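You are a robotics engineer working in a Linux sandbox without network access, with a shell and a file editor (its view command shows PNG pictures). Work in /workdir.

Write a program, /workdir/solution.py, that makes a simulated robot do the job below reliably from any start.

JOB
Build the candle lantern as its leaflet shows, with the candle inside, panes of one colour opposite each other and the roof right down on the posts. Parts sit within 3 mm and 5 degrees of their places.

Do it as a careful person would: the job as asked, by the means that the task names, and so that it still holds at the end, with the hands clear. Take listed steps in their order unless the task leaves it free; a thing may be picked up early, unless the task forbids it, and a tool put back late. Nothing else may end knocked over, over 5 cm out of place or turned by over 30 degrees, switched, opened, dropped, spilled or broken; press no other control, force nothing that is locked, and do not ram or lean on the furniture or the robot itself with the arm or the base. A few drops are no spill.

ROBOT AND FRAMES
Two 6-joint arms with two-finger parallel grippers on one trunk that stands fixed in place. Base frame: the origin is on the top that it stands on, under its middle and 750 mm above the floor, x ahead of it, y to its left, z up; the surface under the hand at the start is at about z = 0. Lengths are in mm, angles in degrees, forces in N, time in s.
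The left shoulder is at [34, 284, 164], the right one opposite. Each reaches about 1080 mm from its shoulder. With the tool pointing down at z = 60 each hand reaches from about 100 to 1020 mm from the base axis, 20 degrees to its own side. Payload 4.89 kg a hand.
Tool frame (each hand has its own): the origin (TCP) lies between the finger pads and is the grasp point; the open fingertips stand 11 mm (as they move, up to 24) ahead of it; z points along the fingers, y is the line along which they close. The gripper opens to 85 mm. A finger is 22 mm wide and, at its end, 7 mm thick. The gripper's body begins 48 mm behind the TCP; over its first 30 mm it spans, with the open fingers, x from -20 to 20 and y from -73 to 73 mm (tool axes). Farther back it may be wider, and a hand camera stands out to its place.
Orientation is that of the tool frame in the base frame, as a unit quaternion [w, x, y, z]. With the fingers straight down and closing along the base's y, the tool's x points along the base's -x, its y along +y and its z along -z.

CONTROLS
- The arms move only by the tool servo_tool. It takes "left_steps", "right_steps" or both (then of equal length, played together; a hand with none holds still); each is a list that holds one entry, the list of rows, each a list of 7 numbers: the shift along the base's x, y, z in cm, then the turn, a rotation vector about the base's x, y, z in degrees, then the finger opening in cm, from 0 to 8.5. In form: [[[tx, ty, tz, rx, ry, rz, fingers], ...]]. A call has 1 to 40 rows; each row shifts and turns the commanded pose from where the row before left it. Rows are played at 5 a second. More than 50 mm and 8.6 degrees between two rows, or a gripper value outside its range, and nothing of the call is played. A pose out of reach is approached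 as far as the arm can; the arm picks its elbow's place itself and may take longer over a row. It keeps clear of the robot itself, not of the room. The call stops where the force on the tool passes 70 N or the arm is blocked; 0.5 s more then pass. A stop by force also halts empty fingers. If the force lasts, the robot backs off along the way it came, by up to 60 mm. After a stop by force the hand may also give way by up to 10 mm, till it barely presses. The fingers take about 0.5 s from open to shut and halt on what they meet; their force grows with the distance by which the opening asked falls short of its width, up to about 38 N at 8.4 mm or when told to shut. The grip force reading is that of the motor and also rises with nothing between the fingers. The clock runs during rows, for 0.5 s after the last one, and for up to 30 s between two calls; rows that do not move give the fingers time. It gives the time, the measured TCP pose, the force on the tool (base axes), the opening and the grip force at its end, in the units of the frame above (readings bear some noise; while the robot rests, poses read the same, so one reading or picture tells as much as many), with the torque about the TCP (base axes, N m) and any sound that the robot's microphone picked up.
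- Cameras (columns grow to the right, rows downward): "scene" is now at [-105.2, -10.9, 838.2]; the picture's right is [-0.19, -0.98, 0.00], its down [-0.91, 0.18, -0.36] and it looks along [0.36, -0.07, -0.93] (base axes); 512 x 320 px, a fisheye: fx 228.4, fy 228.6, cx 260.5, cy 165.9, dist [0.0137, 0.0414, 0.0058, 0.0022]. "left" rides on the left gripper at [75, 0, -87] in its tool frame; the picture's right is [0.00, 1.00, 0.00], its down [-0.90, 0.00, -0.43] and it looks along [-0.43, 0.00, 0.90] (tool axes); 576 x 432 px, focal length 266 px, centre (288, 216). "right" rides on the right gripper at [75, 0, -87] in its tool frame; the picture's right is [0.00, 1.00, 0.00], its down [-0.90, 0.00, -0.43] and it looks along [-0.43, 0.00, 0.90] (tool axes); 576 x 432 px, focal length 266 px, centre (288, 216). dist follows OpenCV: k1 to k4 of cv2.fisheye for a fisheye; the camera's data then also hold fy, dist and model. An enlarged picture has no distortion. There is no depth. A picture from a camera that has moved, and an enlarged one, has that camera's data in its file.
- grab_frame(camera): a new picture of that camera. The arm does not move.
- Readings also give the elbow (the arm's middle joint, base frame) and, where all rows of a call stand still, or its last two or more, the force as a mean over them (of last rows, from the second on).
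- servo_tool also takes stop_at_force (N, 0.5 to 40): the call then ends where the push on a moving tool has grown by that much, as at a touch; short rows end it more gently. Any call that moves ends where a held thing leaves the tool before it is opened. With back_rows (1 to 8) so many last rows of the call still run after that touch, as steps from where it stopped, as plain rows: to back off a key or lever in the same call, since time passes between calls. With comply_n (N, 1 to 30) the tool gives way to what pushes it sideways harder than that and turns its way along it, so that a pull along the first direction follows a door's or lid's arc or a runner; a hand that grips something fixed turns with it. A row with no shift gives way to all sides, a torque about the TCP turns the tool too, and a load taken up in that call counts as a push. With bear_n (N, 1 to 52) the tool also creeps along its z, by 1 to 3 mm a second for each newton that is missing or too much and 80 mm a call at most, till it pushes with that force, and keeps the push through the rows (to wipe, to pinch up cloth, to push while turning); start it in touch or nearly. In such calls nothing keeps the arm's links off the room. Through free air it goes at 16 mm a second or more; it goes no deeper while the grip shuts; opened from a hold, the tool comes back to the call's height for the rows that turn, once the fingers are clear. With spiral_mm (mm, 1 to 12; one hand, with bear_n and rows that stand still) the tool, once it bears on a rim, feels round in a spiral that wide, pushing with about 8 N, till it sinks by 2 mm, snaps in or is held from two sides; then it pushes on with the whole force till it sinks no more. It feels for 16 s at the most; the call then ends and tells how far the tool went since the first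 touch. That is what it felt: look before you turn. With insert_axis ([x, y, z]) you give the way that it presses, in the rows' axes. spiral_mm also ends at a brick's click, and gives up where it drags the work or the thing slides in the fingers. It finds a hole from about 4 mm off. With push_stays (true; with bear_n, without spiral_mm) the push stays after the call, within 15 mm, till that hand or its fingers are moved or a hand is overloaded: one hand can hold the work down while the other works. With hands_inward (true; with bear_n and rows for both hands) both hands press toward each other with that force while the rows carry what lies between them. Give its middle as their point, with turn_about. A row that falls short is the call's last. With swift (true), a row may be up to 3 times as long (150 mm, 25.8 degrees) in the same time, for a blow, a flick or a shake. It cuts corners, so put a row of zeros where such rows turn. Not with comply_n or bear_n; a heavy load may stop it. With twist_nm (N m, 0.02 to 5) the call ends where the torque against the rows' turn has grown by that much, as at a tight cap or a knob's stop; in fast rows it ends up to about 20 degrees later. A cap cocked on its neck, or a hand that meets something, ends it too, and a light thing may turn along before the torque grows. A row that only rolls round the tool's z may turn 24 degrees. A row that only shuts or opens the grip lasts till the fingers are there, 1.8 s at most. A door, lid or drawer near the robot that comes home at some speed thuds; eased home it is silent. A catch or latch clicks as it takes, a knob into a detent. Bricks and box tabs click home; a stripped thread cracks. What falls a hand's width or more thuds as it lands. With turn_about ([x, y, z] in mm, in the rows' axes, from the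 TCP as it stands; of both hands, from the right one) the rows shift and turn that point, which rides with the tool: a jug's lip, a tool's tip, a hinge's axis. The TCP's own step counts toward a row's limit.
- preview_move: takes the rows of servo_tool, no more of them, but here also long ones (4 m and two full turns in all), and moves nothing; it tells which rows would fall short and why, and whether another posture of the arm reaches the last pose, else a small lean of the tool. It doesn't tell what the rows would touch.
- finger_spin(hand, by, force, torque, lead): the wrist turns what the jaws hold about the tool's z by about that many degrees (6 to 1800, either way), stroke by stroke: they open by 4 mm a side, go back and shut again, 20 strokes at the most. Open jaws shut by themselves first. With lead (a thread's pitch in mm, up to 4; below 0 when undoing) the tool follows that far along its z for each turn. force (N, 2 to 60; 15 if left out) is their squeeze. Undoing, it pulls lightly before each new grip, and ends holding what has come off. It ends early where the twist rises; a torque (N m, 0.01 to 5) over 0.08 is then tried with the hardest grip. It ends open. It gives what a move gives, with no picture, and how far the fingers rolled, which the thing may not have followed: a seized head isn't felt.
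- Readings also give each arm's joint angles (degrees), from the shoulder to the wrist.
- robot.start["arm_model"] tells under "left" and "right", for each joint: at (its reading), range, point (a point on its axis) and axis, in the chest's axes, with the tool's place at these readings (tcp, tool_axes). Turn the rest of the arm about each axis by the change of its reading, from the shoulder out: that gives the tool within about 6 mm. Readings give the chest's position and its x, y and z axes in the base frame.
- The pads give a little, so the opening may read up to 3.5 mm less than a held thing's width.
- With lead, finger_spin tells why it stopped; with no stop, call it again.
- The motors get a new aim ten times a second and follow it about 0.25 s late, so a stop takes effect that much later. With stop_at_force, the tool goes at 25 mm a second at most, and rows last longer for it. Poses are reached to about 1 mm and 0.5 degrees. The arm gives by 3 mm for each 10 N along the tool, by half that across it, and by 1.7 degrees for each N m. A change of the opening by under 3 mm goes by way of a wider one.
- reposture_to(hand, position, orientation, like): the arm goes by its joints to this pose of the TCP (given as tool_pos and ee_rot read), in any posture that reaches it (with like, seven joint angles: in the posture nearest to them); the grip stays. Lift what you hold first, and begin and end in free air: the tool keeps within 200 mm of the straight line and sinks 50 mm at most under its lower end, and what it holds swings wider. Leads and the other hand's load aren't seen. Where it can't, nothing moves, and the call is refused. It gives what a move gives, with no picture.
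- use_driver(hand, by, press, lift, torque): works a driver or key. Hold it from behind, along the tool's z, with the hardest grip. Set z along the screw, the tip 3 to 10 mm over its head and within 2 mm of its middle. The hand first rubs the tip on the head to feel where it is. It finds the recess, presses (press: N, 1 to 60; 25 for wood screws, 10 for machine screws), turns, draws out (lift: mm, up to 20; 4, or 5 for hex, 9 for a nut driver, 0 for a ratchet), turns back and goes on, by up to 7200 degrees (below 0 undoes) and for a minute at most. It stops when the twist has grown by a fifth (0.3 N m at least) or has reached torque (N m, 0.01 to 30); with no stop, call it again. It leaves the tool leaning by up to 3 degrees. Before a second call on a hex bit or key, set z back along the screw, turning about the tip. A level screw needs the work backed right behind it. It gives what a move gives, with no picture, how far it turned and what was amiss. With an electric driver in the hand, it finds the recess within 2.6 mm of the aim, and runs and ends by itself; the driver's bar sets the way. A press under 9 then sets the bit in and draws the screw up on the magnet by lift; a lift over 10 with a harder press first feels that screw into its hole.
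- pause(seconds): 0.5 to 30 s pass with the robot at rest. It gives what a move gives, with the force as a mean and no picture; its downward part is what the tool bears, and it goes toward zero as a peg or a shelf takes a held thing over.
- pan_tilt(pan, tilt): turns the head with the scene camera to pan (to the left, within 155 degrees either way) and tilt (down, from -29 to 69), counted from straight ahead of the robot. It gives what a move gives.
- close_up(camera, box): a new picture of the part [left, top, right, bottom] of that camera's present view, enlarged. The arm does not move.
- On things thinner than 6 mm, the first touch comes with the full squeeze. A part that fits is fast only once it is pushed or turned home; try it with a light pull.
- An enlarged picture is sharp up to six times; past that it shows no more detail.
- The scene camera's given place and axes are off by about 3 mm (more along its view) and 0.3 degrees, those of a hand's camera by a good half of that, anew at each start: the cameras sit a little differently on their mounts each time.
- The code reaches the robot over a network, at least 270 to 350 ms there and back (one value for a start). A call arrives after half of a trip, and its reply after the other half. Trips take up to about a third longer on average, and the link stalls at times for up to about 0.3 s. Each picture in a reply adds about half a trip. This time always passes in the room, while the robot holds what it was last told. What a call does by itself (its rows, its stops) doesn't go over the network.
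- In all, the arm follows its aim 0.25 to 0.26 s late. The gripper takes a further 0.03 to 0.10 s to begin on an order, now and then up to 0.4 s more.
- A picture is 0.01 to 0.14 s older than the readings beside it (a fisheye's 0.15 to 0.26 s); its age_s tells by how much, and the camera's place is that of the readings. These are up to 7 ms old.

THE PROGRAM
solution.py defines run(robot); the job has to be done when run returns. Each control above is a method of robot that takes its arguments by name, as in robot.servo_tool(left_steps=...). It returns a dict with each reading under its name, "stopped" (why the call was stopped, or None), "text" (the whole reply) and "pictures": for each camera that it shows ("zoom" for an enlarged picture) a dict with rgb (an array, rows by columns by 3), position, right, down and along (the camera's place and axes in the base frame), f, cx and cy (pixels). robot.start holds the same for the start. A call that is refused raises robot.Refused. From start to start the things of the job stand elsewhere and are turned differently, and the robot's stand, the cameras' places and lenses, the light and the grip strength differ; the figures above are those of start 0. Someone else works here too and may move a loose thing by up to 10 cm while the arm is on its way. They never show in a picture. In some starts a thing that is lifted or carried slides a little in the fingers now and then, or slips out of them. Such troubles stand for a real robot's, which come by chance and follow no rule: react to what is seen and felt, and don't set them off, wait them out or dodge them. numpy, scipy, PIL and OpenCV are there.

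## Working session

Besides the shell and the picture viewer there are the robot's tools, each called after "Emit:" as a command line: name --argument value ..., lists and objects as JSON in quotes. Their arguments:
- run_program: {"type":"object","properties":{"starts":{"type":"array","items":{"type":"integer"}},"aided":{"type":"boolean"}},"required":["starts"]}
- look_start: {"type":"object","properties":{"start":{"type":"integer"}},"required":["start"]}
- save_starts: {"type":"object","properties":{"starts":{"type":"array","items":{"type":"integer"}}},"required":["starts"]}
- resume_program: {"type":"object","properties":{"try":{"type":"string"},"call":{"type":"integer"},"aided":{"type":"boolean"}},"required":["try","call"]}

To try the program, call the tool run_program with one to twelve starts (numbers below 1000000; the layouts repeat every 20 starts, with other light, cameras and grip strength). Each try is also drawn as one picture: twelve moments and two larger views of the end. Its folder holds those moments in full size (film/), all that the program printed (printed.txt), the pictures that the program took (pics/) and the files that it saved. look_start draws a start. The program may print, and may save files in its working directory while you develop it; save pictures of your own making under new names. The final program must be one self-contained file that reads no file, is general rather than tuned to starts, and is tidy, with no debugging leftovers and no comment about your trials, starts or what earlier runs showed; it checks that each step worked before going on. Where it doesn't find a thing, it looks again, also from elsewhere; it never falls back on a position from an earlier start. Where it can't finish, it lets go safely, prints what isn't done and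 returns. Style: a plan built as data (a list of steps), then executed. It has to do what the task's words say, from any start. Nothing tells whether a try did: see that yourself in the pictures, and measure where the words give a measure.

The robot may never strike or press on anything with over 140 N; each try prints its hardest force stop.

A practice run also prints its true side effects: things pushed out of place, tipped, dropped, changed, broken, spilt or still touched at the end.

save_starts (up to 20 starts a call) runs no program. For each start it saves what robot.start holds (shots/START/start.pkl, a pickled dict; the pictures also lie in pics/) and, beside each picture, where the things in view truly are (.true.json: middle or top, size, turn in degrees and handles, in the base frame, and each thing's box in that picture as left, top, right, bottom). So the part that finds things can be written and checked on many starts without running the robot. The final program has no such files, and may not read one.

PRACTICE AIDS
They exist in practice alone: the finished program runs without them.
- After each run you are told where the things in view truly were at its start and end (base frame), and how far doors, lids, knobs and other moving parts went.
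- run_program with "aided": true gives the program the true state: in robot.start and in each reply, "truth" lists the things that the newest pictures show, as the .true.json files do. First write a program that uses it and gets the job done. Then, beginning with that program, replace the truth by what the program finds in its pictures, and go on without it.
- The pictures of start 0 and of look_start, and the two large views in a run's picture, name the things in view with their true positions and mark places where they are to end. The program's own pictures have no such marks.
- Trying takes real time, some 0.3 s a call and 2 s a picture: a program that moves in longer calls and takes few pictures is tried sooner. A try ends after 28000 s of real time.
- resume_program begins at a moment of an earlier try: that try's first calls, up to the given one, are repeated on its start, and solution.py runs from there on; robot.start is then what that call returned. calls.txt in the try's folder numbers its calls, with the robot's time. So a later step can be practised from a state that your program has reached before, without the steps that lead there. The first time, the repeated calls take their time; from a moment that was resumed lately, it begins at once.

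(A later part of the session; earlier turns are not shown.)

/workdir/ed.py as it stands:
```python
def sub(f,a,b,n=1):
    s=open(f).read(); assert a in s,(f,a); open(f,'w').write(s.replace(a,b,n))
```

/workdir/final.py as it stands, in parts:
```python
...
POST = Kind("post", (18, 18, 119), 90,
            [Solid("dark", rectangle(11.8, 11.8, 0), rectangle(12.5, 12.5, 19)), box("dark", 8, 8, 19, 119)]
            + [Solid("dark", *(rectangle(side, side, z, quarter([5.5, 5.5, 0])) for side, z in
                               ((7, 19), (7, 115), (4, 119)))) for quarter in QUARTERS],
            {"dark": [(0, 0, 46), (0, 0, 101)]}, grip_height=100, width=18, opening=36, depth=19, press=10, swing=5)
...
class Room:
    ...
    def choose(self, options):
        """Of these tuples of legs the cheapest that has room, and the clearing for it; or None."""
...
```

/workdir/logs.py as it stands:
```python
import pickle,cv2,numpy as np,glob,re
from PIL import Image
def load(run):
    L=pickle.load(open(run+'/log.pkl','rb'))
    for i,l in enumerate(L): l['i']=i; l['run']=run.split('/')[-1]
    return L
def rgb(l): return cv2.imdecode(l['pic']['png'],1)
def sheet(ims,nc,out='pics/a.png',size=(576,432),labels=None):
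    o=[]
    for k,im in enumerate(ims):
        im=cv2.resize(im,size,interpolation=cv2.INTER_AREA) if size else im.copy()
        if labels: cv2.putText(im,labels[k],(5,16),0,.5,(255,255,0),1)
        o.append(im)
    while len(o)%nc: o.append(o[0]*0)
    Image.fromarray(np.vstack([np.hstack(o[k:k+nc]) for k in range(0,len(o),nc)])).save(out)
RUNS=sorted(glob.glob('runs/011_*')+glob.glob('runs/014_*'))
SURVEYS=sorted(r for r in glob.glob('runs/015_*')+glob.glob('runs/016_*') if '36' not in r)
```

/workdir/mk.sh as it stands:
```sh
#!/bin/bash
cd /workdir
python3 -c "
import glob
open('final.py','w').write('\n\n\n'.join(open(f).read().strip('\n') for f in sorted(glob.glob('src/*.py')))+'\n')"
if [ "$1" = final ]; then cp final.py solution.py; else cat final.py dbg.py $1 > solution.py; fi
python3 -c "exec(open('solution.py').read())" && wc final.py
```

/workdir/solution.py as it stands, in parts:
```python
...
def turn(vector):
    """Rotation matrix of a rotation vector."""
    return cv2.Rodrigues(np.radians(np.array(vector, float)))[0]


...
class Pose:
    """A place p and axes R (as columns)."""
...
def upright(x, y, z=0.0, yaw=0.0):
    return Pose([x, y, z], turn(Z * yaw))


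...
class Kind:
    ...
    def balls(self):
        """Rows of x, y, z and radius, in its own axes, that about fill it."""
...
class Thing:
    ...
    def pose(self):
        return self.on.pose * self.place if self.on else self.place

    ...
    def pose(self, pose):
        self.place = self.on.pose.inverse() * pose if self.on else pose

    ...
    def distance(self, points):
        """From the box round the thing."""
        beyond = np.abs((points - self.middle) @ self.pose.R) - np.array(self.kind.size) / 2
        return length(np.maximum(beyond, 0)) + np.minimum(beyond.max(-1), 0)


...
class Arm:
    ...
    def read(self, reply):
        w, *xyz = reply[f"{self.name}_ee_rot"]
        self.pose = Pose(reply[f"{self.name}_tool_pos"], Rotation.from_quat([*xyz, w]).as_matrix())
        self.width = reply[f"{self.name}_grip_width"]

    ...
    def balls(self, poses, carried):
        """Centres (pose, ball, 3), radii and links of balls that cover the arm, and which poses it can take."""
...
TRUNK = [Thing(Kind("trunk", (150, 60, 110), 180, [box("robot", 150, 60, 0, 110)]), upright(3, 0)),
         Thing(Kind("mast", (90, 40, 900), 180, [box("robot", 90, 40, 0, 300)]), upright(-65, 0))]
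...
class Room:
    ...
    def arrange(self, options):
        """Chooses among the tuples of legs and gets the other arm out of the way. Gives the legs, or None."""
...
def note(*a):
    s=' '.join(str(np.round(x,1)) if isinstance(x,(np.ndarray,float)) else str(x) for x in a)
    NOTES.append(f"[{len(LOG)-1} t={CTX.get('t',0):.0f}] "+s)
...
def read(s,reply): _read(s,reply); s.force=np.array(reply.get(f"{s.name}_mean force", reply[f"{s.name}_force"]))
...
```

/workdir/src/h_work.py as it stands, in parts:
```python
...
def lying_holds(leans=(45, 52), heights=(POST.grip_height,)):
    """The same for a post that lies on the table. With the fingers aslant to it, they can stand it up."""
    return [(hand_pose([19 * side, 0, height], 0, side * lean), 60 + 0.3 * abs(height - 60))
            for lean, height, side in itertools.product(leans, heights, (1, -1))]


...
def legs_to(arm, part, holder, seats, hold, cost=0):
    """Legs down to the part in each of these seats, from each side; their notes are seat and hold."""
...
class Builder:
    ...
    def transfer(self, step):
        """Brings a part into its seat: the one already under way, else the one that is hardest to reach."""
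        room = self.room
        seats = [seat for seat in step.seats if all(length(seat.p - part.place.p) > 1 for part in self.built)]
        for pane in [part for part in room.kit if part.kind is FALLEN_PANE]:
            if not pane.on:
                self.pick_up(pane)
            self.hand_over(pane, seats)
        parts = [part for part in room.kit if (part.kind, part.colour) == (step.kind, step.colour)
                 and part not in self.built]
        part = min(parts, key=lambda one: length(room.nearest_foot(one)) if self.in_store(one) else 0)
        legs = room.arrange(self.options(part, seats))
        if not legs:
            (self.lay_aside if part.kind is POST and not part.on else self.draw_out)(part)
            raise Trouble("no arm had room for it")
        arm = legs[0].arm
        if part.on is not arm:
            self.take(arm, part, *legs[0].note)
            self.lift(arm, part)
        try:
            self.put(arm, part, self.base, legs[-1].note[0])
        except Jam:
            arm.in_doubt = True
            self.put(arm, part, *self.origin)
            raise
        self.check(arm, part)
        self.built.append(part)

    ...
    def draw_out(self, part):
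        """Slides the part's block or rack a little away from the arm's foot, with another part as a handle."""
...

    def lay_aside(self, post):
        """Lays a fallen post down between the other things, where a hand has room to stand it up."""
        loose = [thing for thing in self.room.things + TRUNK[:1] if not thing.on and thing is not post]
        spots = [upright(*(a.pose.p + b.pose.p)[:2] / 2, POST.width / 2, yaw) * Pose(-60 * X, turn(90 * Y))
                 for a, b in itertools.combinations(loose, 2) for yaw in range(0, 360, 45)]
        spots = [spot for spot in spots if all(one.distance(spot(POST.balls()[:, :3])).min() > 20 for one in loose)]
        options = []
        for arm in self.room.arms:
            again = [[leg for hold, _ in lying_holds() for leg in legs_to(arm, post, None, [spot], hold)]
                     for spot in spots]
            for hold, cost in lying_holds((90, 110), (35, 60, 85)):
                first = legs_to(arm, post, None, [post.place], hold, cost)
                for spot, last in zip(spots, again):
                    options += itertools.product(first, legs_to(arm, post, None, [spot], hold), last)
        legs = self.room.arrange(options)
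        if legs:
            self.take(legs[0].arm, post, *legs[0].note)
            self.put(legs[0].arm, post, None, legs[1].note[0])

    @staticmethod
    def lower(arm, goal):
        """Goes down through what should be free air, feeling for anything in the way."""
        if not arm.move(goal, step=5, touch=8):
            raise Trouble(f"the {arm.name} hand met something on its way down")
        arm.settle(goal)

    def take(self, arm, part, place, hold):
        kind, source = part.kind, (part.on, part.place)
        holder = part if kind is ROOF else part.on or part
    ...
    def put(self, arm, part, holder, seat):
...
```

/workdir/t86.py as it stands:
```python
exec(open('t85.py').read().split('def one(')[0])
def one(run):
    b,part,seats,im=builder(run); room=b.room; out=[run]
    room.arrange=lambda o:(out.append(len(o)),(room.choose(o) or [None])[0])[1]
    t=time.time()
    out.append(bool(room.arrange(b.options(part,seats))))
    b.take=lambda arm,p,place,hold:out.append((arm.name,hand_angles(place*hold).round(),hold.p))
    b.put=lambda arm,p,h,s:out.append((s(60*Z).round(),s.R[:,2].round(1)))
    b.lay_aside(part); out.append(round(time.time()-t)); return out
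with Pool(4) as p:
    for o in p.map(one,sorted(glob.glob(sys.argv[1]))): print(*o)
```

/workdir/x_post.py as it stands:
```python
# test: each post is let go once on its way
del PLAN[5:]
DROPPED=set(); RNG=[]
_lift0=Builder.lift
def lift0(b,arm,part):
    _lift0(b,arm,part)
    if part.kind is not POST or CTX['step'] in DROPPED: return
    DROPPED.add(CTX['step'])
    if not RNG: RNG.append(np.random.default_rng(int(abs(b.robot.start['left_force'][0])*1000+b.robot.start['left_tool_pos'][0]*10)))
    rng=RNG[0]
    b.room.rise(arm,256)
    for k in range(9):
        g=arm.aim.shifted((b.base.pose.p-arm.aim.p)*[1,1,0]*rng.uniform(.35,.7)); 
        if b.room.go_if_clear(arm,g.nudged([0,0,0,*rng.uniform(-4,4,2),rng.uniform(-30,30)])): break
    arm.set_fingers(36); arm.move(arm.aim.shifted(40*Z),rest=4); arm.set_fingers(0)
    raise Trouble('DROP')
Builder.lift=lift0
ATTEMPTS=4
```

Emit:
run_program --starts '[352,367,375]' --aided true

```text
start 352: the program ran to its end; ended at 994 s after 649 calls; force stops 0; side effects: none; picture: runs/066_start352/film.png
truly, at the start (base frame, mm): lantern base middle [369.0, -26.0, 14.0], turned -123.0 degrees; lantern post middle [403.0, 194.0, 69.0], turned -87.0 degrees; lantern post middle [399.0, 253.0, 69.0], turned -87.0 degrees; lantern post middle [340.0, 250.0, 69.0], turned -87.0 degrees; lantern post middle [343.0, 190.0, 69.0], turned -87.0 degrees; lantern pane middle [256.0, -265.0, 56.0], turned -86.0 degrees; lantern pane middle [303.0, -261.0, 56.0], turned -86.0 degrees; lantern pane middle [399.0, -254.0, 56.0], turned -86.0 degrees; lantern pane middle [351.0, -258.0, 56.0], turned -86.0 degrees; lantern candle middle [122.0, -96.0, 28.0], turned -124.0 degrees; lantern roof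 middle [87.0, 136.0, 32.0], turned 121.0 degrees; post block middle [371.0, 222.0, 14.0], turned -87.0 degrees; wick rod middle [369.0, 416.0, 71.0], turned 90.0 degrees; wick rod middle [313.0, 418.0, 71.0], turned 90.0 degrees; lantern leaflet middle [597.0, -59.0, 133.0], turned -92.0 degrees; wick rod middle [367.0, 472.0, 71.0], turned 90.0 degrees
truly, at the end (base frame, mm): lantern base middle [369.0, -26.0, 14.0], turned -123.0 degrees; lantern post middle [230.0, 179.0, 9.0], turned -90.0 degrees; lantern post middle [313.0, -38.0, 69.0], turned 148.0 degrees; lantern post middle [380.0, -82.0, 69.0], turned 148.0 degrees; lantern post middle [357.0, 29.0, 69.0], turned -34.0 degrees; lantern pane middle [256.0, -265.0, 56.0], turned -86.0 degrees; lantern pane middle [303.0, -261.0, 56.0], turned -86.0 degrees; lantern pane middle [399.0, -254.0, 56.0], turned -86.0 degrees; lantern pane middle [351.0, -258.0, 56.0], turned -86.0 degrees; lantern candle middle [369.0, -27.0, 51.0], turned -133.0 degrees; lantern roof middle [87.0, 136.0, 32.0], turned 121.0 degrees; wick rod middle [313.0, 418.0, 71.0], turned 90.0 degrees; wick rod middle [311.0, 472.0, 71.0], turned 90.0 degrees; post block middle [370.0, 221.0, 14.0], turned -87.0 degrees; pane block middle [327.0, -259.0, 13.0], turned -86.0 degrees; lantern leaflet middle [597.0, -60.0, 133.0], turned -92.0 degrees
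post 1 into a corner socket: DROP
post 1 into a corner socket: no arm had room for it
post 2 into a corner socket: DROP
post 3 into a corner socket: DROP
post 4 into a corner socket: DROP
post 4 into a corner socket: no arm had room for it
post 4 into a corner socket: no arm had room for it
post 4 into a corner socket: no arm had room for it
Giving up, as it failed 4 times. Not done: post 4 into a corner socket

start 367: the program ran to its end; ended at 811 s after 545 calls; force stops 0; side effects: none; picture: runs/066_start367/film.png
truly, at the start (base frame, mm): lantern base middle [284.0, -32.0, 14.0], turned 49.0 degrees; lantern post middle [413.0, 101.0, 69.0], turned -112.0 degrees; lantern post middle [436.0, 156.0, 69.0], turned -112.0 degrees; lantern post middle [380.0, 179.0, 69.0], turned -112.0 degrees; lantern post middle [358.0, 123.0, 69.0], turned -112.0 degrees; lantern pane middle [288.0, -209.0, 56.0], turned -125.0 degrees; lantern pane middle [328.0, -237.0, 56.0], turned -125.0 degrees; lantern pane middle [407.0, -292.0, 56.0], turned -125.0 degrees; lantern pane middle [367.0, -264.0, 56.0], turned -125.0 degrees; lantern candle middle [160.0, -69.0, 28.0], turned -28.0 degrees; lantern roof middle [143.0, 151.0, 32.0], turned -58.0 degrees; lantern leaflet middle [585.0, -56.0, 133.0], turned -92.0 degrees; wick rod middle [369.0, 416.0, 71.0], turned 90.0 degrees; post block middle [397.0, 140.0, 14.0], turned -112.0 degrees; pane block middle [348.0, -251.0, 13.0], turned -125.0 degrees; wick rod middle [313.0, 418.0, 71.0], turned 90.0 degrees
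truly, at the end (base frame, mm): lantern base middle [284.0, -32.0, 14.0], turned 49.0 degrees; lantern post middle [341.0, -28.0, 69.0], turned -131.0 degrees; lantern post middle [228.0, -36.0, 69.0], turned -132.0 degrees; lantern post middle [288.0, -88.0, 69.0], turned -130.0 degrees; lantern post middle [280.0, 24.0, 69.0], turned 49.0 degrees; lantern pane middle [288.0, -209.0, 56.0], turned -125.0 degrees; lantern pane middle [328.0, -237.0, 56.0], turned -125.0 degrees; lantern pane middle [407.0, -292.0, 56.0], turned -125.0 degrees; lantern pane middle [367.0, -264.0, 56.0], turned -125.0 degrees; lantern candle middle [284.0, -32.0, 51.0], turned -51.0 degrees; lantern roof middle [143.0, 151.0, 32.0], turned -58.0 degrees; wick rod middle [369.0, 416.0, 71.0], turned 90.0 degrees; wick rod middle [313.0, 418.0, 71.0], turned 90.0 degrees; pane block middle [348.0, -251.0, 13.0], turned -125.0 degrees; lantern leaflet middle [585.0, -56.0, 133.0], turned -92.0 degrees; post block middle [396.0, 139.0, 14.0], turned -112.0 degrees
post 1 into a corner socket: DROP
post 2 into a corner socket: DROP
post 2 into a corner socket: no arm had room for it
post 3 into a corner socket: DROP
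post 4 into a corner socket: DROP
The lantern is built.

start 375: the program ran to its end; ended at 381 s after 291 calls; force stops 0; side effects: none; picture: runs/066_start375/film.png
truly, at the start (base frame, mm): lantern base middle [373.0, -24.0, 14.0], turned -100.0 degrees; lantern post middle [464.0, 116.0, 69.0], turned -83.0 degrees; lantern post middle [457.0, 175.0, 69.0], turned -83.0 degrees; lantern post middle [398.0, 169.0, 69.0], turned -83.0 degrees; lantern post middle [405.0, 109.0, 69.0], turned -83.0 degrees; lantern pane middle [261.0, -257.0, 56.0], turned -88.0 degrees; lantern pane middle [309.0, -255.0, 56.0], turned -88.0 degrees; lantern pane middle [405.0, -252.0, 56.0], turned -88.0 degrees; lantern pane middle [357.0, -254.0, 56.0], turned -88.0 degrees; lantern candle middle [215.0, -26.0, 28.0], turned -67.0 degrees; lantern roof middle [189.0, 146.0, 32.0], turned 103.0 degrees; wick rod middle [419.0, 416.0, 71.0], turned 90.0 degrees; lantern leaflet middle [620.0, -23.0, 133.0], turned -87.0 degrees; wick rod middle [363.0, 418.0, 71.0], turned 90.0 degrees; wick rod middle [417.0, 472.0, 71.0], turned 90.0 degrees; post block middle [431.0, 142.0, 14.0], turned -83.0 degrees
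truly, at the end (base frame, mm): lantern base middle [373.0, -24.0, 14.0], turned -100.0 degrees; lantern post middle [464.0, 116.0, 69.0], turned -84.0 degrees; lantern post middle [458.0, 176.0, 69.0], turned -84.0 degrees; lantern post middle [340.0, 22.0, 69.0], turned -100.0 degrees; lantern post middle [419.0, 114.0, 37.0], turned -80.0 degrees; lantern pane middle [261.0, -257.0, 56.0], turned -88.0 degrees; lantern pane middle [309.0, -255.0, 56.0], turned -88.0 degrees; lantern pane middle [405.0, -252.0, 56.0], turned -88.0 degrees; lantern pane middle [357.0, -254.0, 56.0], turned -88.0 degrees; lantern candle middle [372.0, -24.0, 51.0], turned -59.0 degrees; lantern roof middle [189.0, 146.0, 32.0], turned 103.0 degrees; wick rod middle [419.0, 416.0, 71.0], turned 90.0 degrees; wick rod middle [363.0, 418.0, 71.0], turned 90.0 degrees; wick rod middle [417.0, 472.0, 71.0], turned 90.0 degrees; wick rod middle [361.0, 472.0, 71.0], turned 90.0 degrees; pane block middle [333.0, -254.0, 13.0], turned -88.0 degrees
post 1 into a corner socket: DROP
post 2 into a corner socket: DROP
post 2 into a corner socket: cannot find the post
post 2 into a corner socket: cannot find the post
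post 2 into a corner socket: cannot find the post
Giving up, as it failed 4 times. Not done: post 2 into a corner socket; post 3 into a corner socket; post 4 into a corner socket
```

```bash
cd /workdir; grep -E "seek|TAKE|REFUSED" runs/066_start352/notes.txt | tail -7 | cut -c1-200; python3 - <<'E'
from ed import sub
f='src/h_work.py'
sub(f,'''            (self.lay_aside if part.kind is POST and not part.on else self.draw_out)(part)
''','''            if part.kind is POST and not part.on:
                self.lay_aside(part, seats)
            else:
                self.draw_out(part)
''')
sub(f,"def lay_aside(self, post):","def lay_aside(self, post, seats):")
sub(f,'''            again = [[leg for hold, _ in lying_holds() for leg in legs_to(arm, post, None, [spot], hold)]
                     for spot in spots]
''','''            holds = [hold for hold, _ in lying_holds()
                     if self.room.choose([[leg] for leg in legs_to(arm, post, self.base, seats, hold)])]
            again = [[leg for hold in holds for leg in legs_to(arm, post, None, [spot], hold)] for spot in spots]
''')
sub('t86.py',"b.lay_aside(part)","b.lay_aside(part,seats)")
E
./mk.sh x_post.py; OMP_NUM_THREADS=1 python3 t85.py 'runs/066_start352'; OMP_NUM_THREADS=1 python3 t86.py 'runs/06[46]_start3[56][248]'
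```

```text
[81 t=638] TAKE post left [401.3 192.7] [ 3. -0.  0.] h 100.0
[92 t=704]  seek post None [460.9 153.3   9.5] 89 err [-0.1 -0.7  0.5] yaw -2.4 tilt 90
[92 t=716] TAKE post left [402.4 142.2] [11.  1. -2.] h 60.0
[104 t=809]  seek post None [227.7 179.    9.5] 90 err [-0.3 -0.   0.5] yaw 3.4 tilt 90
[104 t=820] TAKE post left [168.2 178.5] [0. 0. 3.] h 60.0
[116 t=913]  seek post None [229.7 177.3   9.3] 90 err [-0.3 -0.7  0.3] yaw 2.4 tilt 90
[116 t=925] TAKE post left [170.2 177.4] [-0.  0.  2.] h 60.0
 1672 10618 86432 final.py
runs/066_start352 [230. 177.   9.] axis [ 1.   -0.   -0.01]
  left hold -45 [ 2. 45.  3.] outer [78. 78. 44.  2.] own [142. 147. 147. 147.] puts ok 1/3
  left hold -52 [ 2. 38.  3.] outer [78. 79. 43.  1.] own [145. 147. 147. 147.] puts ok 0/3
  right hold -45 [ 2. 45.  3.] outer [50. 50. 44.  2.] own [184. 184. 184. 184.] puts ok 0/3
  right hold -52 [ 2. 38.  3.] outer [50. 50. 43.  1.] own [183. 183. 183. 183.] puts ok 0/3
runs/064_start352 96 True 1584 ('right', array([56., -1., -4.]), array([19.,  0., 60.])) (array([ 348., -144.,    9.]), array([-0.7,  0.7,  0. ])) 2
runs/064_start358 24 False 720 ('left', array([23., 20.,  0.]), array([19.,  0., 60.])) (array([240., -74.,   9.]), array([-0.7, -0.7,  0. ])) 5
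runs/064_start364 12 False 504 ('left', array([39.,  0., -0.]), array([-19.,   0.,  85.])) (array([298.,   0.,   9.]), array([0.7, 0.7, 0. ])) 1
runs/066_start352 12 True 336 ('left', array([-0.,  0.,  2.]), array([-19.,   0.,  60.])) (array([230., 178.,   9.]), array([1., 0., 0.])) 2
```

```bash
cd /workdir; python3 - <<'E'
f='src/h_work.py'
s=open(f).read(); a=s.index('    def lay_aside'); b=s.index('    @staticmethod\n    def lower')
s=s[:a]+'''    def lay_aside(self, post, seats):
        """Lays a fallen post down between the other things, where a hand has room to take it for one of the seats."""
        room, options = self.room, []
        loose = [thing for thing in room.things + TRUNK[:1] if not thing.on and thing is not post]
        spots = [upright(*(a.pose.p + b.pose.p)[:2] / 2, POST.width / 2, yaw) * Pose(-60 * X, turn(90 * Y))
                 for a, b in itertools.combinations(loose, 2) for yaw in range(0, 360, 45)]
        spots = [spot for spot in spots if all(one.distance(spot(POST.balls()[:, :3])).min() > 20 for one in loose)]
        for arm in room.arms:
            choices = [room.choose([[leg] for leg in legs_to(arm, post, self.base, seats, hold)])
                       for hold, _ in lying_holds()]
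            sequels = {spot: [(leg, last) for (last,), *_ in filter(None, choices)
                              for leg in legs_to(arm, post, None, [spot], last.note[1])] for spot in spots}
            for hold, cost in lying_holds((90, 110), (35, 60, 85)):
                firsts = legs_to(arm, post, None, [post.place], hold, cost)
                options += [(first, second, *sequel) for spot in spots for first, second, sequel
                            in itertools.product(firsts, legs_to(arm, post, None, [spot], hold), sequels[spot])]
        legs = room.arrange(options)
        if legs:
            self.take(legs[0].arm, post, *legs[0].note)
            self.put(legs[0].arm, post, None, legs[1].note[0])

'''+s[b:]
open(f,'w').write(s)
E
./mk.sh final; OMP_NUM_THREADS=1 python3 t86.py 'runs/06[46]_start3[56][248]'; awk 'length>120' solution.py; python3 -m pyflakes solution.py 2>&1 | head; grep -n "truth\|open(\|pickle\|debug\|test\|trial " solution.py | head; sed -n '/def take_stock/,/def back_off/p;/    def take(/,/def pick_up/p' solution.py
```

```text
 1673 10632 86575 final.py
runs/064_start352 96 True 1584 ('right', array([56., -1., -4.]), array([19.,  0., 60.])) (array([ 348., -144.,    9.]), array([-0.7,  0.7,  0. ])) 3
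runs/064_start358 24 False 720 ('left', array([23., 20.,  0.]), array([19.,  0., 60.])) (array([240., -74.,   9.]), array([-0.7, -0.7,  0. ])) 4
runs/064_start364 12 False 504 ('left', array([39.,  0., -0.]), array([-19.,   0.,  85.])) (array([298.,   0.,   9.]), array([0.7, 0.7, 0. ])) 1
runs/066_start352 12 True 336 ('left', array([-0.,  0.,  2.]), array([-19.,   0.,  60.])) (array([230., 178.,   9.]), array([1., 0., 0.])) 1
python3.13: No module named pyflakes
1157:        # What shows through a pane may be clearer than its own end, so there the shortest likely slide counts.
    def take_stock(self):
        """Takes the hands up and finds where everything is."""
        for arm in self.room.arms:
            self.back_off(arm)
        strays = [part for part in self.room.kit if part.kind in (POST, PANE, FALLEN_PANE) and not part.on]
        for part in strays:
            part.kind = POST if part.kind is POST else PANE
            if part.found:
                part.lose()
        needed = [part.on or part for part in self.room.kit if part.kind.width and part not in self.built + strays]
        self.eyes.survey(lambda thing: thing is self.base or thing in needed)
        for arm in self.room.arms:
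            if (arm.in_doubt or not arm.calibrated) and not self.room.held(arm):
                arm.in_doubt = False
                self.eyes.calibrate(arm)
        for part in strays:
            self.eyes.seek(part)

    def back_off(self, arm):
    def take(self, arm, part, place, hold):
        kind, source = part.kind, (part.on, part.place)
        holder = part if kind is ROOF else part.on or part
        part.place, arm.opening = place, WIDE_OPEN
        self.room.travel(arm, looking(part.pose * hold))
        self.eyes.track(self.eyes.look(arm, holder), holder)
        arm.opening = kind.opening
        for rise in (45, 0):
            self.lower(arm, (part.pose * hold).shifted(rise * Z))
            self.eyes.confirm(self.eyes.look(arm, holder), holder)
        arm.set_fingers(0)
        if not gripped(arm, kind):
            arm.set_fingers(kind.opening)
            part.lose()
            part.chances[source] = part.chances.get(source, 1) - 0.5
            raise Trouble(f"the fingers missed the {kind.name}")
        miss = (part.pose * hold).inverse() * arm.pose      # the fingers centre the part and square it up
        self.origin, part.chances = (part.on, part.place), {source: 1}
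        part.hold_in(arm, hold.nudged([*miss.p * [1, 0, 1], *turn_vector(miss.R) * Y]).inverse())

    def pick_up(self, pane):
```

Emit:
run_program --starts '[1056,1057,1058,1059,1060,1061,1062,1063,1064,1065]'

```text
start 1056: the program ran to its end; ended at 638 s after 433 calls; force stops 0; side effects: none; picture: runs/067_start1056/film.png
truly, at the start (base frame, mm): lantern base middle [401.0, -282.0, 14.0], turned 144.0 degrees; lantern post middle [451.0, -111.0, 69.0], turned -93.0 degrees; lantern post middle [454.0, -51.0, 69.0], turned -93.0 degrees; lantern post middle [394.0, -48.0, 69.0], turned -93.0 degrees; lantern post middle [391.0, -108.0, 69.0], turned -93.0 degrees; lantern pane middle [269.0, -553.0, 56.0], turned -66.0 degrees; lantern pane middle [313.0, -534.0, 56.0], turned -66.0 degrees; lantern pane middle [401.0, -495.0, 56.0], turned -66.0 degrees; lantern pane middle [357.0, -515.0, 56.0], turned -66.0 degrees; lantern candle middle [223.0, -273.0, 28.0], turned 58.0 degrees; lantern roof middle [93.0, -236.0, 32.0], turned 100.0 degrees; wick rod middle [419.0, 116.0, 71.0], turned 90.0 degrees; wick rod middle [417.0, 172.0, 71.0], turned 90.0 degrees; pane block middle [335.0, -524.0, 13.0], turned -66.0 degrees; lantern leaflet middle [619.0, -227.0, 133.0], turned -88.0 degrees; post block middle [423.0, -80.0, 14.0], turned -93.0 degrees
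truly, at the end (base frame, mm): lantern base middle [401.0, -282.0, 14.0], turned 144.0 degrees; lantern post middle [392.0, -227.0, 69.0], turned -126.0 degrees; lantern post middle [345.0, -291.0, 69.0], turned -126.0 degrees; lantern post middle [410.0, -338.0, 69.0], turned -126.0 degrees; lantern pane middle [368.0, -259.0, 76.0], turned 54.0 degrees; lantern roof middle [401.0, -281.0, 152.0], turned -36.0 degrees; wick rod middle [417.0, 172.0, 71.0], turned 90.0 degrees; wick rod middle [361.0, 172.0, 71.0], turned 90.0 degrees; wick rod middle [419.0, 116.0, 71.0], turned 90.0 degrees; wick rod middle [363.0, 118.0, 71.0], turned 90.0 degrees; lantern leaflet middle [619.0, -227.0, 133.0], turned -88.0 degrees; taper rack leaflet middle [639.0, 370.0, 133.0], turned -90.0 degrees; rack base middle [390.0, 370.0, 59.0], turned -90.0 degrees; rod block middle [390.0, 145.0, 20.0], turned -90.0 degrees; post block middle [423.0, -80.0, 14.0], turned -93.0 degrees; pouring trough middle [270.0, 370.0, 10.0], turned -90.0 degrees
The lantern is built.

start 1057: the program ran to its end; ended at 654 s after 438 calls; force stops 0; side effects: none; picture: runs/067_start1057/film.png
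truly, at the start (base frame, mm): lantern base middle [426.0, -249.0, 14.0], turned -86.0 degrees; lantern post middle [444.0, -57.0, 69.0], turned -69.0 degrees; lantern post middle [423.0, -1.0, 69.0], turned -69.0 degrees; lantern post middle [366.0, -22.0, 69.0], turned -69.0 degrees; lantern post middle [387.0, -78.0, 69.0], turned -69.0 degrees; lantern pane middle [237.0, -422.0, 56.0], turned -108.0 degrees; lantern pane middle [283.0, -437.0, 56.0], turned -108.0 degrees; lantern pane middle [374.0, -466.0, 56.0], turned -108.0 degrees; lantern pane middle [329.0, -452.0, 56.0], turned -108.0 degrees; lantern candle middle [264.0, -285.0, 28.0], turned -141.0 degrees; lantern roof middle [109.0, -153.0, 32.0], turned -57.0 degrees; pane block middle [306.0, -444.0, 13.0], turned -108.0 degrees; post block middle [405.0, -39.0, 14.0], turned -69.0 degrees; wick rod middle [419.0, 216.0, 71.0], turned 90.0 degrees; wick rod middle [363.0, 218.0, 71.0], turned 90.0 degrees; wick rod middle [361.0, 272.0, 71.0], turned 90.0 degrees
truly, at the end (base frame, mm): lantern base middle [426.0, -249.0, 14.0], turned -86.0 degrees; lantern post middle [383.0, -212.0, 69.0], turned -86.0 degrees; lantern post middle [389.0, -291.0, 69.0], turned -86.0 degrees; lantern post middle [463.0, -206.0, 69.0], turned -87.0 degrees; lantern post middle [469.0, -286.0, 69.0], turned -86.0 degrees; lantern pane middle [386.0, -251.0, 76.0], turned 94.0 degrees; lantern candle middle [427.0, -248.0, 51.0], turned -130.0 degrees; lantern roof middle [427.0, -249.0, 152.0], turned -86.0 degrees; wick rod middle [417.0, 272.0, 71.0], turned 90.0 degrees; wick rod middle [419.0, 216.0, 71.0], turned 90.0 degrees; wick rod middle [361.0, 272.0, 71.0], turned 90.0 degrees; wick rod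 middle [363.0, 218.0, 71.0], turned 90.0 degrees; lantern leaflet middle [631.0, -220.0, 133.0], turned -92.0 degrees; rod block middle [390.0, 245.0, 20.0], turned -90.0 degrees; taper rack leaflet middle [639.0, 470.0, 133.0], turned -90.0 degrees; rack base middle [390.0, 470.0, 59.0], turned -90.0 degrees
The lantern is built.

start 1058: the program ran to its end; ended at 700 s after 474 calls; force stops 0; side effects: none; picture: runs/067_start1058/film.png
truly, at the start (base frame, mm): lantern base middle [370.0, 15.0, 14.0], turned -39.0 degrees; lantern post middle [462.0, 156.0, 69.0], turned -98.0 degrees; lantern post middle [470.0, 216.0, 69.0], turned -98.0 degrees; lantern post middle [411.0, 224.0, 69.0], turned -98.0 degrees; lantern post middle [402.0, 165.0, 69.0], turned -98.0 degrees; lantern pane middle [260.0, -264.0, 56.0], turned -74.0 degrees; lantern pane middle [306.0, -250.0, 56.0], turned -74.0 degrees; lantern pane middle [398.0, -223.0, 56.0], turned -74.0 degrees; lantern pane middle [352.0, -237.0, 56.0], turned -74.0 degrees; lantern candle middle [349.0, -121.0, 28.0], turned -49.0 degrees; lantern roof middle [144.0, 96.0, 32.0], turned 20.0 degrees; lantern leaflet middle [635.0, 55.0, 133.0], turned -91.0 degrees; post block middle [436.0, 190.0, 14.0], turned -98.0 degrees; wick rod middle [419.0, 416.0, 71.0], turned 90.0 degrees; wick rod middle [363.0, 418.0, 71.0], turned 90.0 degrees; wick rod middle [417.0, 472.0, 71.0], turned 90.0 degrees
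truly, at the end (base frame, mm): lantern base middle [370.0, 15.0, 14.0], turned -39.0 degrees; lantern post middle [375.0, -41.0, 69.0], turned -129.0 degrees; lantern post middle [426.0, 21.0, 69.0], turned -129.0 degrees; lantern post middle [364.0, 72.0, 69.0], turned -129.0 degrees; lantern post middle [313.0, 9.0, 69.0], turned -129.0 degrees; lantern pane middle [395.0, 47.0, 76.0], turned -39.0 degrees; lantern pane middle [338.0, 41.0, 76.0], turned 51.0 degrees; lantern pane middle [344.0, -16.0, 76.0], turned -39.0 degrees; lantern pane middle [400.0, -10.0, 76.0], turned 51.0 degrees; lantern candle middle [369.0, 15.0, 51.0], turned -40.0 degrees; lantern roof middle [369.0, 16.0, 152.0], turned 51.0 degrees; wick rod middle [419.0, 416.0, 71.0], turned 90.0 degrees; wick rod middle [363.0, 418.0, 71.0], turned 90.0 degrees; wick rod middle [361.0, 472.0, 71.0], turned 90.0 degrees; post block middle [436.0, 190.0, 14.0], turned -98.0 degrees; pane block middle [329.0, -243.0, 13.0], turned -74.0 degrees
blue pane 1 between the posts: the pane slid in the fingers
The lantern is built.

start 1059: the program ran to its end; ended at 649 s after 430 calls; force stops 0; side effects: none; picture: runs/067_start1059/film.png
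truly, at the start (base frame, mm): lantern base middle [406.0, -39.0, 14.0], turned -124.0 degrees; lantern post middle [421.0, 199.0, 69.0], turned -114.0 degrees; lantern post middle [446.0, 254.0, 69.0], turned -114.0 degrees; lantern post middle [391.0, 279.0, 69.0], turned -114.0 degrees; lantern post middle [366.0, 224.0, 69.0], turned -114.0 degrees; lantern pane middle [246.0, -250.0, 56.0], turned -69.0 degrees; lantern pane middle [291.0, -233.0, 56.0], turned -69.0 degrees; lantern pane middle [381.0, -199.0, 56.0], turned -69.0 degrees; lantern pane middle [336.0, -216.0, 56.0], turned -69.0 degrees; lantern candle middle [275.0, -37.0, 28.0], turned 75.0 degrees; lantern roof middle [184.0, 164.0, 32.0], turned 76.0 degrees; wick rod middle [419.0, 416.0, 71.0], turned 90.0 degrees; wick rod middle [363.0, 418.0, 71.0], turned 90.0 degrees; lantern leaflet middle [629.0, 107.0, 133.0], turned -89.0 degrees; wick rod middle [417.0, 472.0, 71.0], turned 90.0 degrees; post block middle [406.0, 239.0, 14.0], turned -114.0 degrees
truly, at the end (base frame, mm): lantern base middle [406.0, -39.0, 14.0], turned -124.0 degrees; lantern post middle [418.0, -94.0, 69.0], turned -124.0 degrees; lantern post middle [462.0, -28.0, 69.0], turned -124.0 degrees; lantern post middle [395.0, 17.0, 69.0], turned -124.0 degrees; lantern post middle [351.0, -50.0, 69.0], turned -124.0 degrees; lantern pane middle [384.0, -72.0, 76.0], turned -33.0 degrees; lantern pane middle [373.0, -16.0, 76.0], turned 57.0 degrees; lantern pane middle [428.0, -5.0, 76.0], turned -33.0 degrees; lantern pane middle [440.0, -61.0, 76.0], turned 57.0 degrees; lantern candle middle [406.0, -39.0, 51.0], turned 54.0 degrees; lantern roof middle [407.0, -39.0, 152.0], turned 56.0 degrees; wick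 rod middle [419.0, 416.0, 71.0], turned 90.0 degrees; wick rod middle [363.0, 418.0, 71.0], turned 90.0 degrees; wick rod middle [361.0, 472.0, 71.0], turned 90.0 degrees; post block middle [406.0, 239.0, 14.0], turned -114.0 degrees; lantern leaflet middle [629.0, 107.0, 133.0], turned -89.0 degrees
The lantern is built.

start 1060: the program ran to its end; ended at 722 s after 489 calls; force stops 0; side effects: none; picture: runs/067_start1060/film.png
truly, at the start (base frame, mm): lantern base middle [313.0, -35.0, 14.0], turned 158.0 degrees; lantern post middle [357.0, 99.0, 69.0], turned -91.0 degrees; lantern post middle [358.0, 159.0, 69.0], turned -91.0 degrees; lantern post middle [298.0, 159.0, 69.0], turned -91.0 degrees; lantern post middle [297.0, 99.0, 69.0], turned -91.0 degrees; lantern pane middle [225.0, -298.0, 56.0], turned -82.0 degrees; lantern pane middle [320.0, -286.0, 56.0], turned -82.0 degrees; lantern pane middle [272.0, -292.0, 56.0], turned -82.0 degrees; lantern candle middle [188.0, -136.0, 28.0], turned -6.0 degrees; lantern roof middle [154.0, 138.0, 32.0], turned 171.0 degrees; lantern leaflet middle [595.0, -34.0, 133.0], turned -89.0 degrees; wick rod middle [369.0, 366.0, 71.0], turned 90.0 degrees; post block middle [328.0, 129.0, 14.0], turned -91.0 degrees; wick rod middle [367.0, 422.0, 71.0], turned 90.0 degrees; wick rod middle [313.0, 368.0, 71.0], turned 90.0 degrees; wick rod middle [311.0, 422.0, 71.0], turned 90.0 degrees
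truly, at the end (base frame, mm): lantern base middle [314.0, -35.0, 14.0], turned 158.0 degrees; lantern post middle [335.0, -87.0, 69.0], turned -112.0 degrees; lantern post middle [262.0, -57.0, 69.0], turned -112.0 degrees; lantern post middle [291.0, 17.0, 69.0], turned -111.0 degrees; lantern post middle [366.0, -13.0, 69.0], turned -112.0 degrees; lantern pane middle [277.0, -21.0, 76.0], turned -112.0 degrees; lantern pane middle [298.0, -72.0, 76.0], turned -22.0 degrees; lantern pane middle [351.0, -50.0, 76.0], turned 68.0 degrees; lantern candle middle [313.0, -35.0, 51.0], turned -15.0 degrees; lantern roof middle [312.0, -35.0, 152.0], turned 68.0 degrees; wick rod middle [369.0, 366.0, 71.0], turned 90.0 degrees; wick rod middle [367.0, 422.0, 71.0], turned 90.0 degrees; wick rod middle [313.0, 368.0, 71.0], turned 90.0 degrees; wick rod middle [311.0, 422.0, 71.0], turned 90.0 degrees; rod block middle [340.0, 395.0, 20.0], turned -90.0 degrees; lantern leaflet middle [595.0, -34.0, 133.0], turned -89.0 degrees
The lantern is built.

start 1061: the program ran to its end; ended at 740 s after 495 calls; force stops 0; side effects: none; picture: runs/067_start1061/film.png
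truly, at the start (base frame, mm): lantern base middle [224.0, -156.0, 14.0], turned 69.0 degrees; lantern post middle [409.0, 88.0, 69.0], turned -99.0 degrees; lantern post middle [418.0, 148.0, 69.0], turned -99.0 degrees; lantern post middle [359.0, 157.0, 69.0], turned -99.0 degrees; lantern post middle [349.0, 98.0, 69.0], turned -99.0 degrees; lantern pane middle [325.0, -327.0, 56.0], turned -67.0 degrees; lantern pane middle [280.0, -345.0, 56.0], turned -67.0 degrees; lantern candle middle [22.0, -205.0, 28.0], turned -174.0 degrees; lantern roof middle [244.0, 40.0, 32.0], turned -174.0 degrees; lantern leaflet middle [509.0, -206.0, 133.0], turned -81.0 degrees; post block middle [384.0, 123.0, 14.0], turned -99.0 degrees; wick rod middle [319.0, 316.0, 71.0], turned 90.0 degrees; wick rod middle [263.0, 318.0, 71.0], turned 90.0 degrees
truly, at the end (base frame, mm): lantern base middle [224.0, -156.0, 14.0], turned 69.0 degrees; lantern post middle [247.0, -208.0, 69.0], turned -111.0 degrees; lantern post middle [172.0, -179.0, 69.0], turned -111.0 degrees; lantern post middle [201.0, -104.0, 69.0], turned -111.0 degrees; lantern post middle [276.0, -133.0, 69.0], turned -111.0 degrees; lantern pane middle [187.0, -141.0, 76.0], turned 69.0 degrees; lantern candle middle [223.0, -156.0, 51.0], turned -112.0 degrees; lantern roof middle [223.0, -155.0, 152.0], turned 159.0 degrees; wick rod middle [319.0, 316.0, 71.0], turned 90.0 degrees; lantern leaflet middle [509.0, -206.0, 133.0], turned -81.0 degrees; wick rod middle [317.0, 372.0, 71.0], turned 90.0 degrees; wick rod middle [263.0, 318.0, 71.0], turned 90.0 degrees; wick rod middle [261.0, 372.0, 71.0], turned 90.0 degrees; rod block middle [290.0, 345.0, 20.0], turned -90.0 degrees; post block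 middle [384.0, 123.0, 14.0], turned -99.0 degrees; pane block middle [291.0, -345.0, 13.0], turned -67.0 degrees
amber pane 1 between the posts: no arm had room for it
The lantern is built.

start 1062: the program ran to its end; ended at 639 s after 442 calls; force stops 0; side effects: none; picture: runs/067_start1062/film.png
truly, at the start (base frame, mm): lantern base middle [387.0, -57.0, 14.0], turned 111.0 degrees; lantern post middle [402.0, 104.0, 69.0], turned -80.0 degrees; lantern post middle [392.0, 163.0, 69.0], turned -80.0 degrees; lantern post middle [333.0, 153.0, 69.0], turned -80.0 degrees; lantern post middle [343.0, 94.0, 69.0], turned -80.0 degrees; lantern pane middle [310.0, -305.0, 56.0], turned -116.0 degrees; lantern pane middle [353.0, -326.0, 56.0], turned -116.0 degrees; lantern pane middle [440.0, -367.0, 56.0], turned -116.0 degrees; lantern pane middle [397.0, -347.0, 56.0], turned -116.0 degrees; lantern candle middle [200.0, -170.0, 28.0], turned 65.0 degrees; lantern roof middle [174.0, 33.0, 32.0], turned 38.0 degrees; lantern leaflet middle [610.0, -52.0, 133.0], turned -88.0 degrees; wick rod middle [419.0, 316.0, 71.0], turned 90.0 degrees; wick rod middle [363.0, 318.0, 71.0], turned 90.0 degrees; post block middle [367.0, 128.0, 14.0], turned -80.0 degrees; wick rod middle [417.0, 372.0, 71.0], turned 90.0 degrees
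truly, at the end (base frame, mm): lantern base middle [387.0, -57.0, 14.0], turned 111.0 degrees; lantern post middle [439.0, -80.0, 69.0], turned -69.0 degrees; lantern post middle [336.0, -34.0, 69.0], turned -69.0 degrees; lantern post middle [364.0, -109.0, 69.0], turned -69.0 degrees; lantern post middle [410.0, -5.0, 69.0], turned -69.0 degrees; lantern pane middle [401.0, -94.0, 76.0], turned -159.0 degrees; lantern pane middle [351.0, -72.0, 76.0], turned 111.0 degrees; lantern candle middle [387.0, -58.0, 51.0], turned 92.0 degrees; lantern roof middle [387.0, -56.0, 152.0], turned 21.0 degrees; wick rod middle [419.0, 316.0, 71.0], turned 90.0 degrees; wick rod middle [417.0, 372.0, 71.0], turned 90.0 degrees; wick rod middle [363.0, 318.0, 71.0], turned 90.0 degrees; wick rod middle [361.0, 372.0, 71.0], turned 90.0 degrees; rod block middle [390.0, 345.0, 20.0], turned -90.0 degrees; pane block middle [375.0, -336.0, 13.0], turned -116.0 degrees; lantern leaflet middle [610.0, -52.0, 133.0], turned -88.0 degrees
The lantern is built.

start 1063: the program ran to its end; ended at 718 s after 444 calls; force stops 0; side effects: none; picture: runs/067_start1063/film.png
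truly, at the start (base frame, mm): lantern base middle [170.0, 19.0, 14.0], turned 77.0 degrees; lantern post middle [348.0, 179.0, 69.0], turned -85.0 degrees; lantern post middle [343.0, 239.0, 69.0], turned -85.0 degrees; lantern post middle [283.0, 234.0, 69.0], turned -85.0 degrees; lantern post middle [288.0, 174.0, 69.0], turned -85.0 degrees; lantern pane middle [171.0, -254.0, 56.0], turned -69.0 degrees; lantern pane middle [216.0, -236.0, 56.0], turned -69.0 degrees; lantern pane middle [305.0, -202.0, 56.0], turned -69.0 degrees; lantern pane middle [261.0, -219.0, 56.0], turned -69.0 degrees; lantern candle middle [51.0, -165.0, 28.0], turned 172.0 degrees; lantern roof middle [174.0, 211.0, 32.0], turned 80.0 degrees; lantern leaflet middle [463.0, -86.0, 133.0], turned -91.0 degrees; post block middle [315.0, 206.0, 14.0], turned -85.0 degrees; wick rod middle [269.0, 416.0, 71.0], turned 90.0 degrees; pane block middle [238.0, -228.0, 13.0], turned -69.0 degrees; wick rod middle [267.0, 472.0, 71.0], turned 90.0 degrees
truly, at the end (base frame, mm): lantern base middle [170.0, 19.0, 14.0], turned 77.0 degrees; lantern post middle [140.0, 68.0, 69.0], turned -103.0 degrees; lantern post middle [122.0, -10.0, 69.0], turned -103.0 degrees; lantern post middle [199.0, -29.0, 69.0], turned -103.0 degrees; lantern post middle [218.0, 49.0, 69.0], turned -104.0 degrees; lantern pane middle [160.0, -19.0, 76.0], turned -14.0 degrees; lantern pane middle [131.0, 29.0, 76.0], turned 77.0 degrees; lantern pane middle [178.0, 59.0, 76.0], turned -14.0 degrees; lantern pane middle [208.0, 9.0, 76.0], turned 77.0 degrees; lantern candle middle [170.0, 19.0, 51.0], turned -123.0 degrees; lantern roof middle [170.0, 19.0, 152.0], turned -13.0 degrees; wick rod middle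 [269.0, 416.0, 71.0], turned 90.0 degrees; lantern leaflet middle [463.0, -86.0, 133.0], turned -91.0 degrees; wick rod middle [267.0, 472.0, 71.0], turned 90.0 degrees; wick rod middle [213.0, 418.0, 71.0], turned 90.0 degrees; post block middle [315.0, 206.0, 14.0], turned -85.0 degrees
The lantern is built.

start 1064: the program ran to its end; ended at 677 s after 457 calls; force stops 0; side effects: none; picture: runs/067_start1064/film.png
truly, at the start (base frame, mm): lantern base middle [366.0, -112.0, 14.0], turned -26.0 degrees; lantern post middle [445.0, 103.0, 69.0], turned -66.0 degrees; lantern post middle [420.0, 157.0, 69.0], turned -66.0 degrees; lantern post middle [365.0, 133.0, 69.0], turned -66.0 degrees; lantern post middle [390.0, 78.0, 69.0], turned -66.0 degrees; lantern pane middle [331.0, -300.0, 56.0], turned -96.0 degrees; lantern pane middle [379.0, -305.0, 56.0], turned -96.0 degrees; lantern pane middle [475.0, -315.0, 56.0], turned -96.0 degrees; lantern pane middle [427.0, -310.0, 56.0], turned -96.0 degrees; lantern candle middle [240.0, -192.0, 28.0], turned -146.0 degrees; lantern roof middle [231.0, 112.0, 32.0], turned -84.0 degrees; wick rod middle [419.0, 316.0, 71.0], turned 90.0 degrees; post block middle [405.0, 118.0, 14.0], turned -66.0 degrees; wick rod middle [417.0, 372.0, 71.0], turned 90.0 degrees; lantern leaflet middle [643.0, -101.0, 133.0], turned -88.0 degrees; rod block middle [390.0, 345.0, 20.0], turned -90.0 degrees
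truly, at the end (base frame, mm): lantern base middle [367.0, -112.0, 14.0], turned -26.0 degrees; lantern post middle [384.0, -165.0, 69.0], turned -116.0 degrees; lantern post middle [313.0, -130.0, 69.0], turned -116.0 degrees; lantern post middle [348.0, -58.0, 69.0], turned -116.0 degrees; lantern post middle [420.0, -93.0, 69.0], turned -117.0 degrees; lantern pane middle [349.0, -147.0, 76.0], turned 154.0 degrees; lantern pane middle [330.0, -94.0, 76.0], turned -116.0 degrees; lantern candle middle [367.0, -112.0, 51.0], turned -161.0 degrees; lantern roof middle [367.0, -111.0, 152.0], turned -116.0 degrees; wick rod middle [419.0, 316.0, 71.0], turned 90.0 degrees; wick rod middle [417.0, 372.0, 71.0], turned 90.0 degrees; wick rod middle [363.0, 318.0, 71.0], turned 90.0 degrees; wick rod middle [361.0, 372.0, 71.0], turned 90.0 degrees; pane block middle [403.0, -308.0, 13.0], turned -96.0 degrees; rod block middle [390.0, 345.0, 20.0], turned -90.0 degrees; lantern leaflet middle [643.0, -101.0, 133.0], turned -88.0 degrees
The lantern is built.

start 1065: the program ran to its end; ended at 675 s after 443 calls; force stops 0; side effects: none; picture: runs/067_start1065/film.png
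truly, at the start (base frame, mm): lantern base middle [402.0, -76.0, 14.0], turned -9.0 degrees; lantern post middle [401.0, 164.0, 69.0], turned -127.0 degrees; lantern post middle [437.0, 212.0, 69.0], turned -127.0 degrees; lantern post middle [388.0, 248.0, 69.0], turned -127.0 degrees; lantern post middle [353.0, 200.0, 69.0], turned -127.0 degrees; lantern pane middle [273.0, -253.0, 56.0], turned -78.0 degrees; lantern pane middle [320.0, -243.0, 56.0], turned -78.0 degrees; lantern pane middle [414.0, -223.0, 56.0], turned -78.0 degrees; lantern pane middle [367.0, -233.0, 56.0], turned -78.0 degrees; lantern candle middle [166.0, -104.0, 28.0], turned -80.0 degrees; lantern roof middle [102.0, 112.0, 32.0], turned -1.0 degrees; lantern leaflet middle [587.0, -2.0, 133.0], turned -91.0 degrees; post block middle [395.0, 206.0, 14.0], turned -127.0 degrees; wick rod middle [369.0, 416.0, 71.0], turned 90.0 degrees; pane block middle [343.0, -238.0, 13.0], turned -78.0 degrees; rod block middle [340.0, 445.0, 20.0], turned -90.0 degrees
truly, at the end (base frame, mm): lantern base middle [402.0, -76.0, 14.0], turned -9.0 degrees; lantern post middle [355.0, -109.0, 69.0], turned -99.0 degrees; lantern post middle [434.0, -122.0, 69.0], turned -99.0 degrees; lantern post middle [448.0, -43.0, 69.0], turned -99.0 degrees; lantern post middle [369.0, -30.0, 69.0], turned -99.0 degrees; lantern pane middle [395.0, -115.0, 76.0], turned -10.0 degrees; lantern pane middle [362.0, -69.0, 76.0], turned 80.0 degrees; lantern pane middle [408.0, -37.0, 76.0], turned -9.0 degrees; lantern pane middle [441.0, -83.0, 76.0], turned 80.0 degrees; lantern candle middle [402.0, -75.0, 51.0], turned -77.0 degrees; lantern roof middle [401.0, -75.0, 152.0], turned -99.0 degrees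; wick rod middle [369.0, 416.0, 71.0], turned 90.0 degrees; wick rod middle [313.0, 418.0, 71.0], turned 90.0 degrees; wick rod middle [367.0, 472.0, 71.0], turned 90.0 degrees; wick rod middle [311.0, 472.0, 71.0], turned 90.0 degrees; post block middle [395.0, 206.0, 14.0], turned -126.0 degrees
The lantern is built.
```

```bash
cd /workdir; cp solution.py solution_067.keep; rm -rf src_067; cp -r src src_067; cat > t88.py <<'E'
from logs import *
import sys
ims=[];lab=[]
for r in sorted(glob.glob(sys.argv[1])):
    Z=sorted(glob.glob(r+'/pics/*zoom*.png'),key=lambda f:int(f.split('/')[-1].split('_')[0]))
    for k in (-8,-2):
        im=np.array(Image.open(Z[k]).convert('RGB')); ims.append(np.clip(255*(im/255)**.7,0,255).astype(np.uint8)); lab.append(r[-4:])
sheet(ims,4,size=(320,240),labels=lab)
E
ls runs/067_start1056/pics | tail -4; python3 t88.py 'runs/067*'
```

```text
457_zoom.json
457_zoom.png
469_zoom.json
469_zoom.png
```

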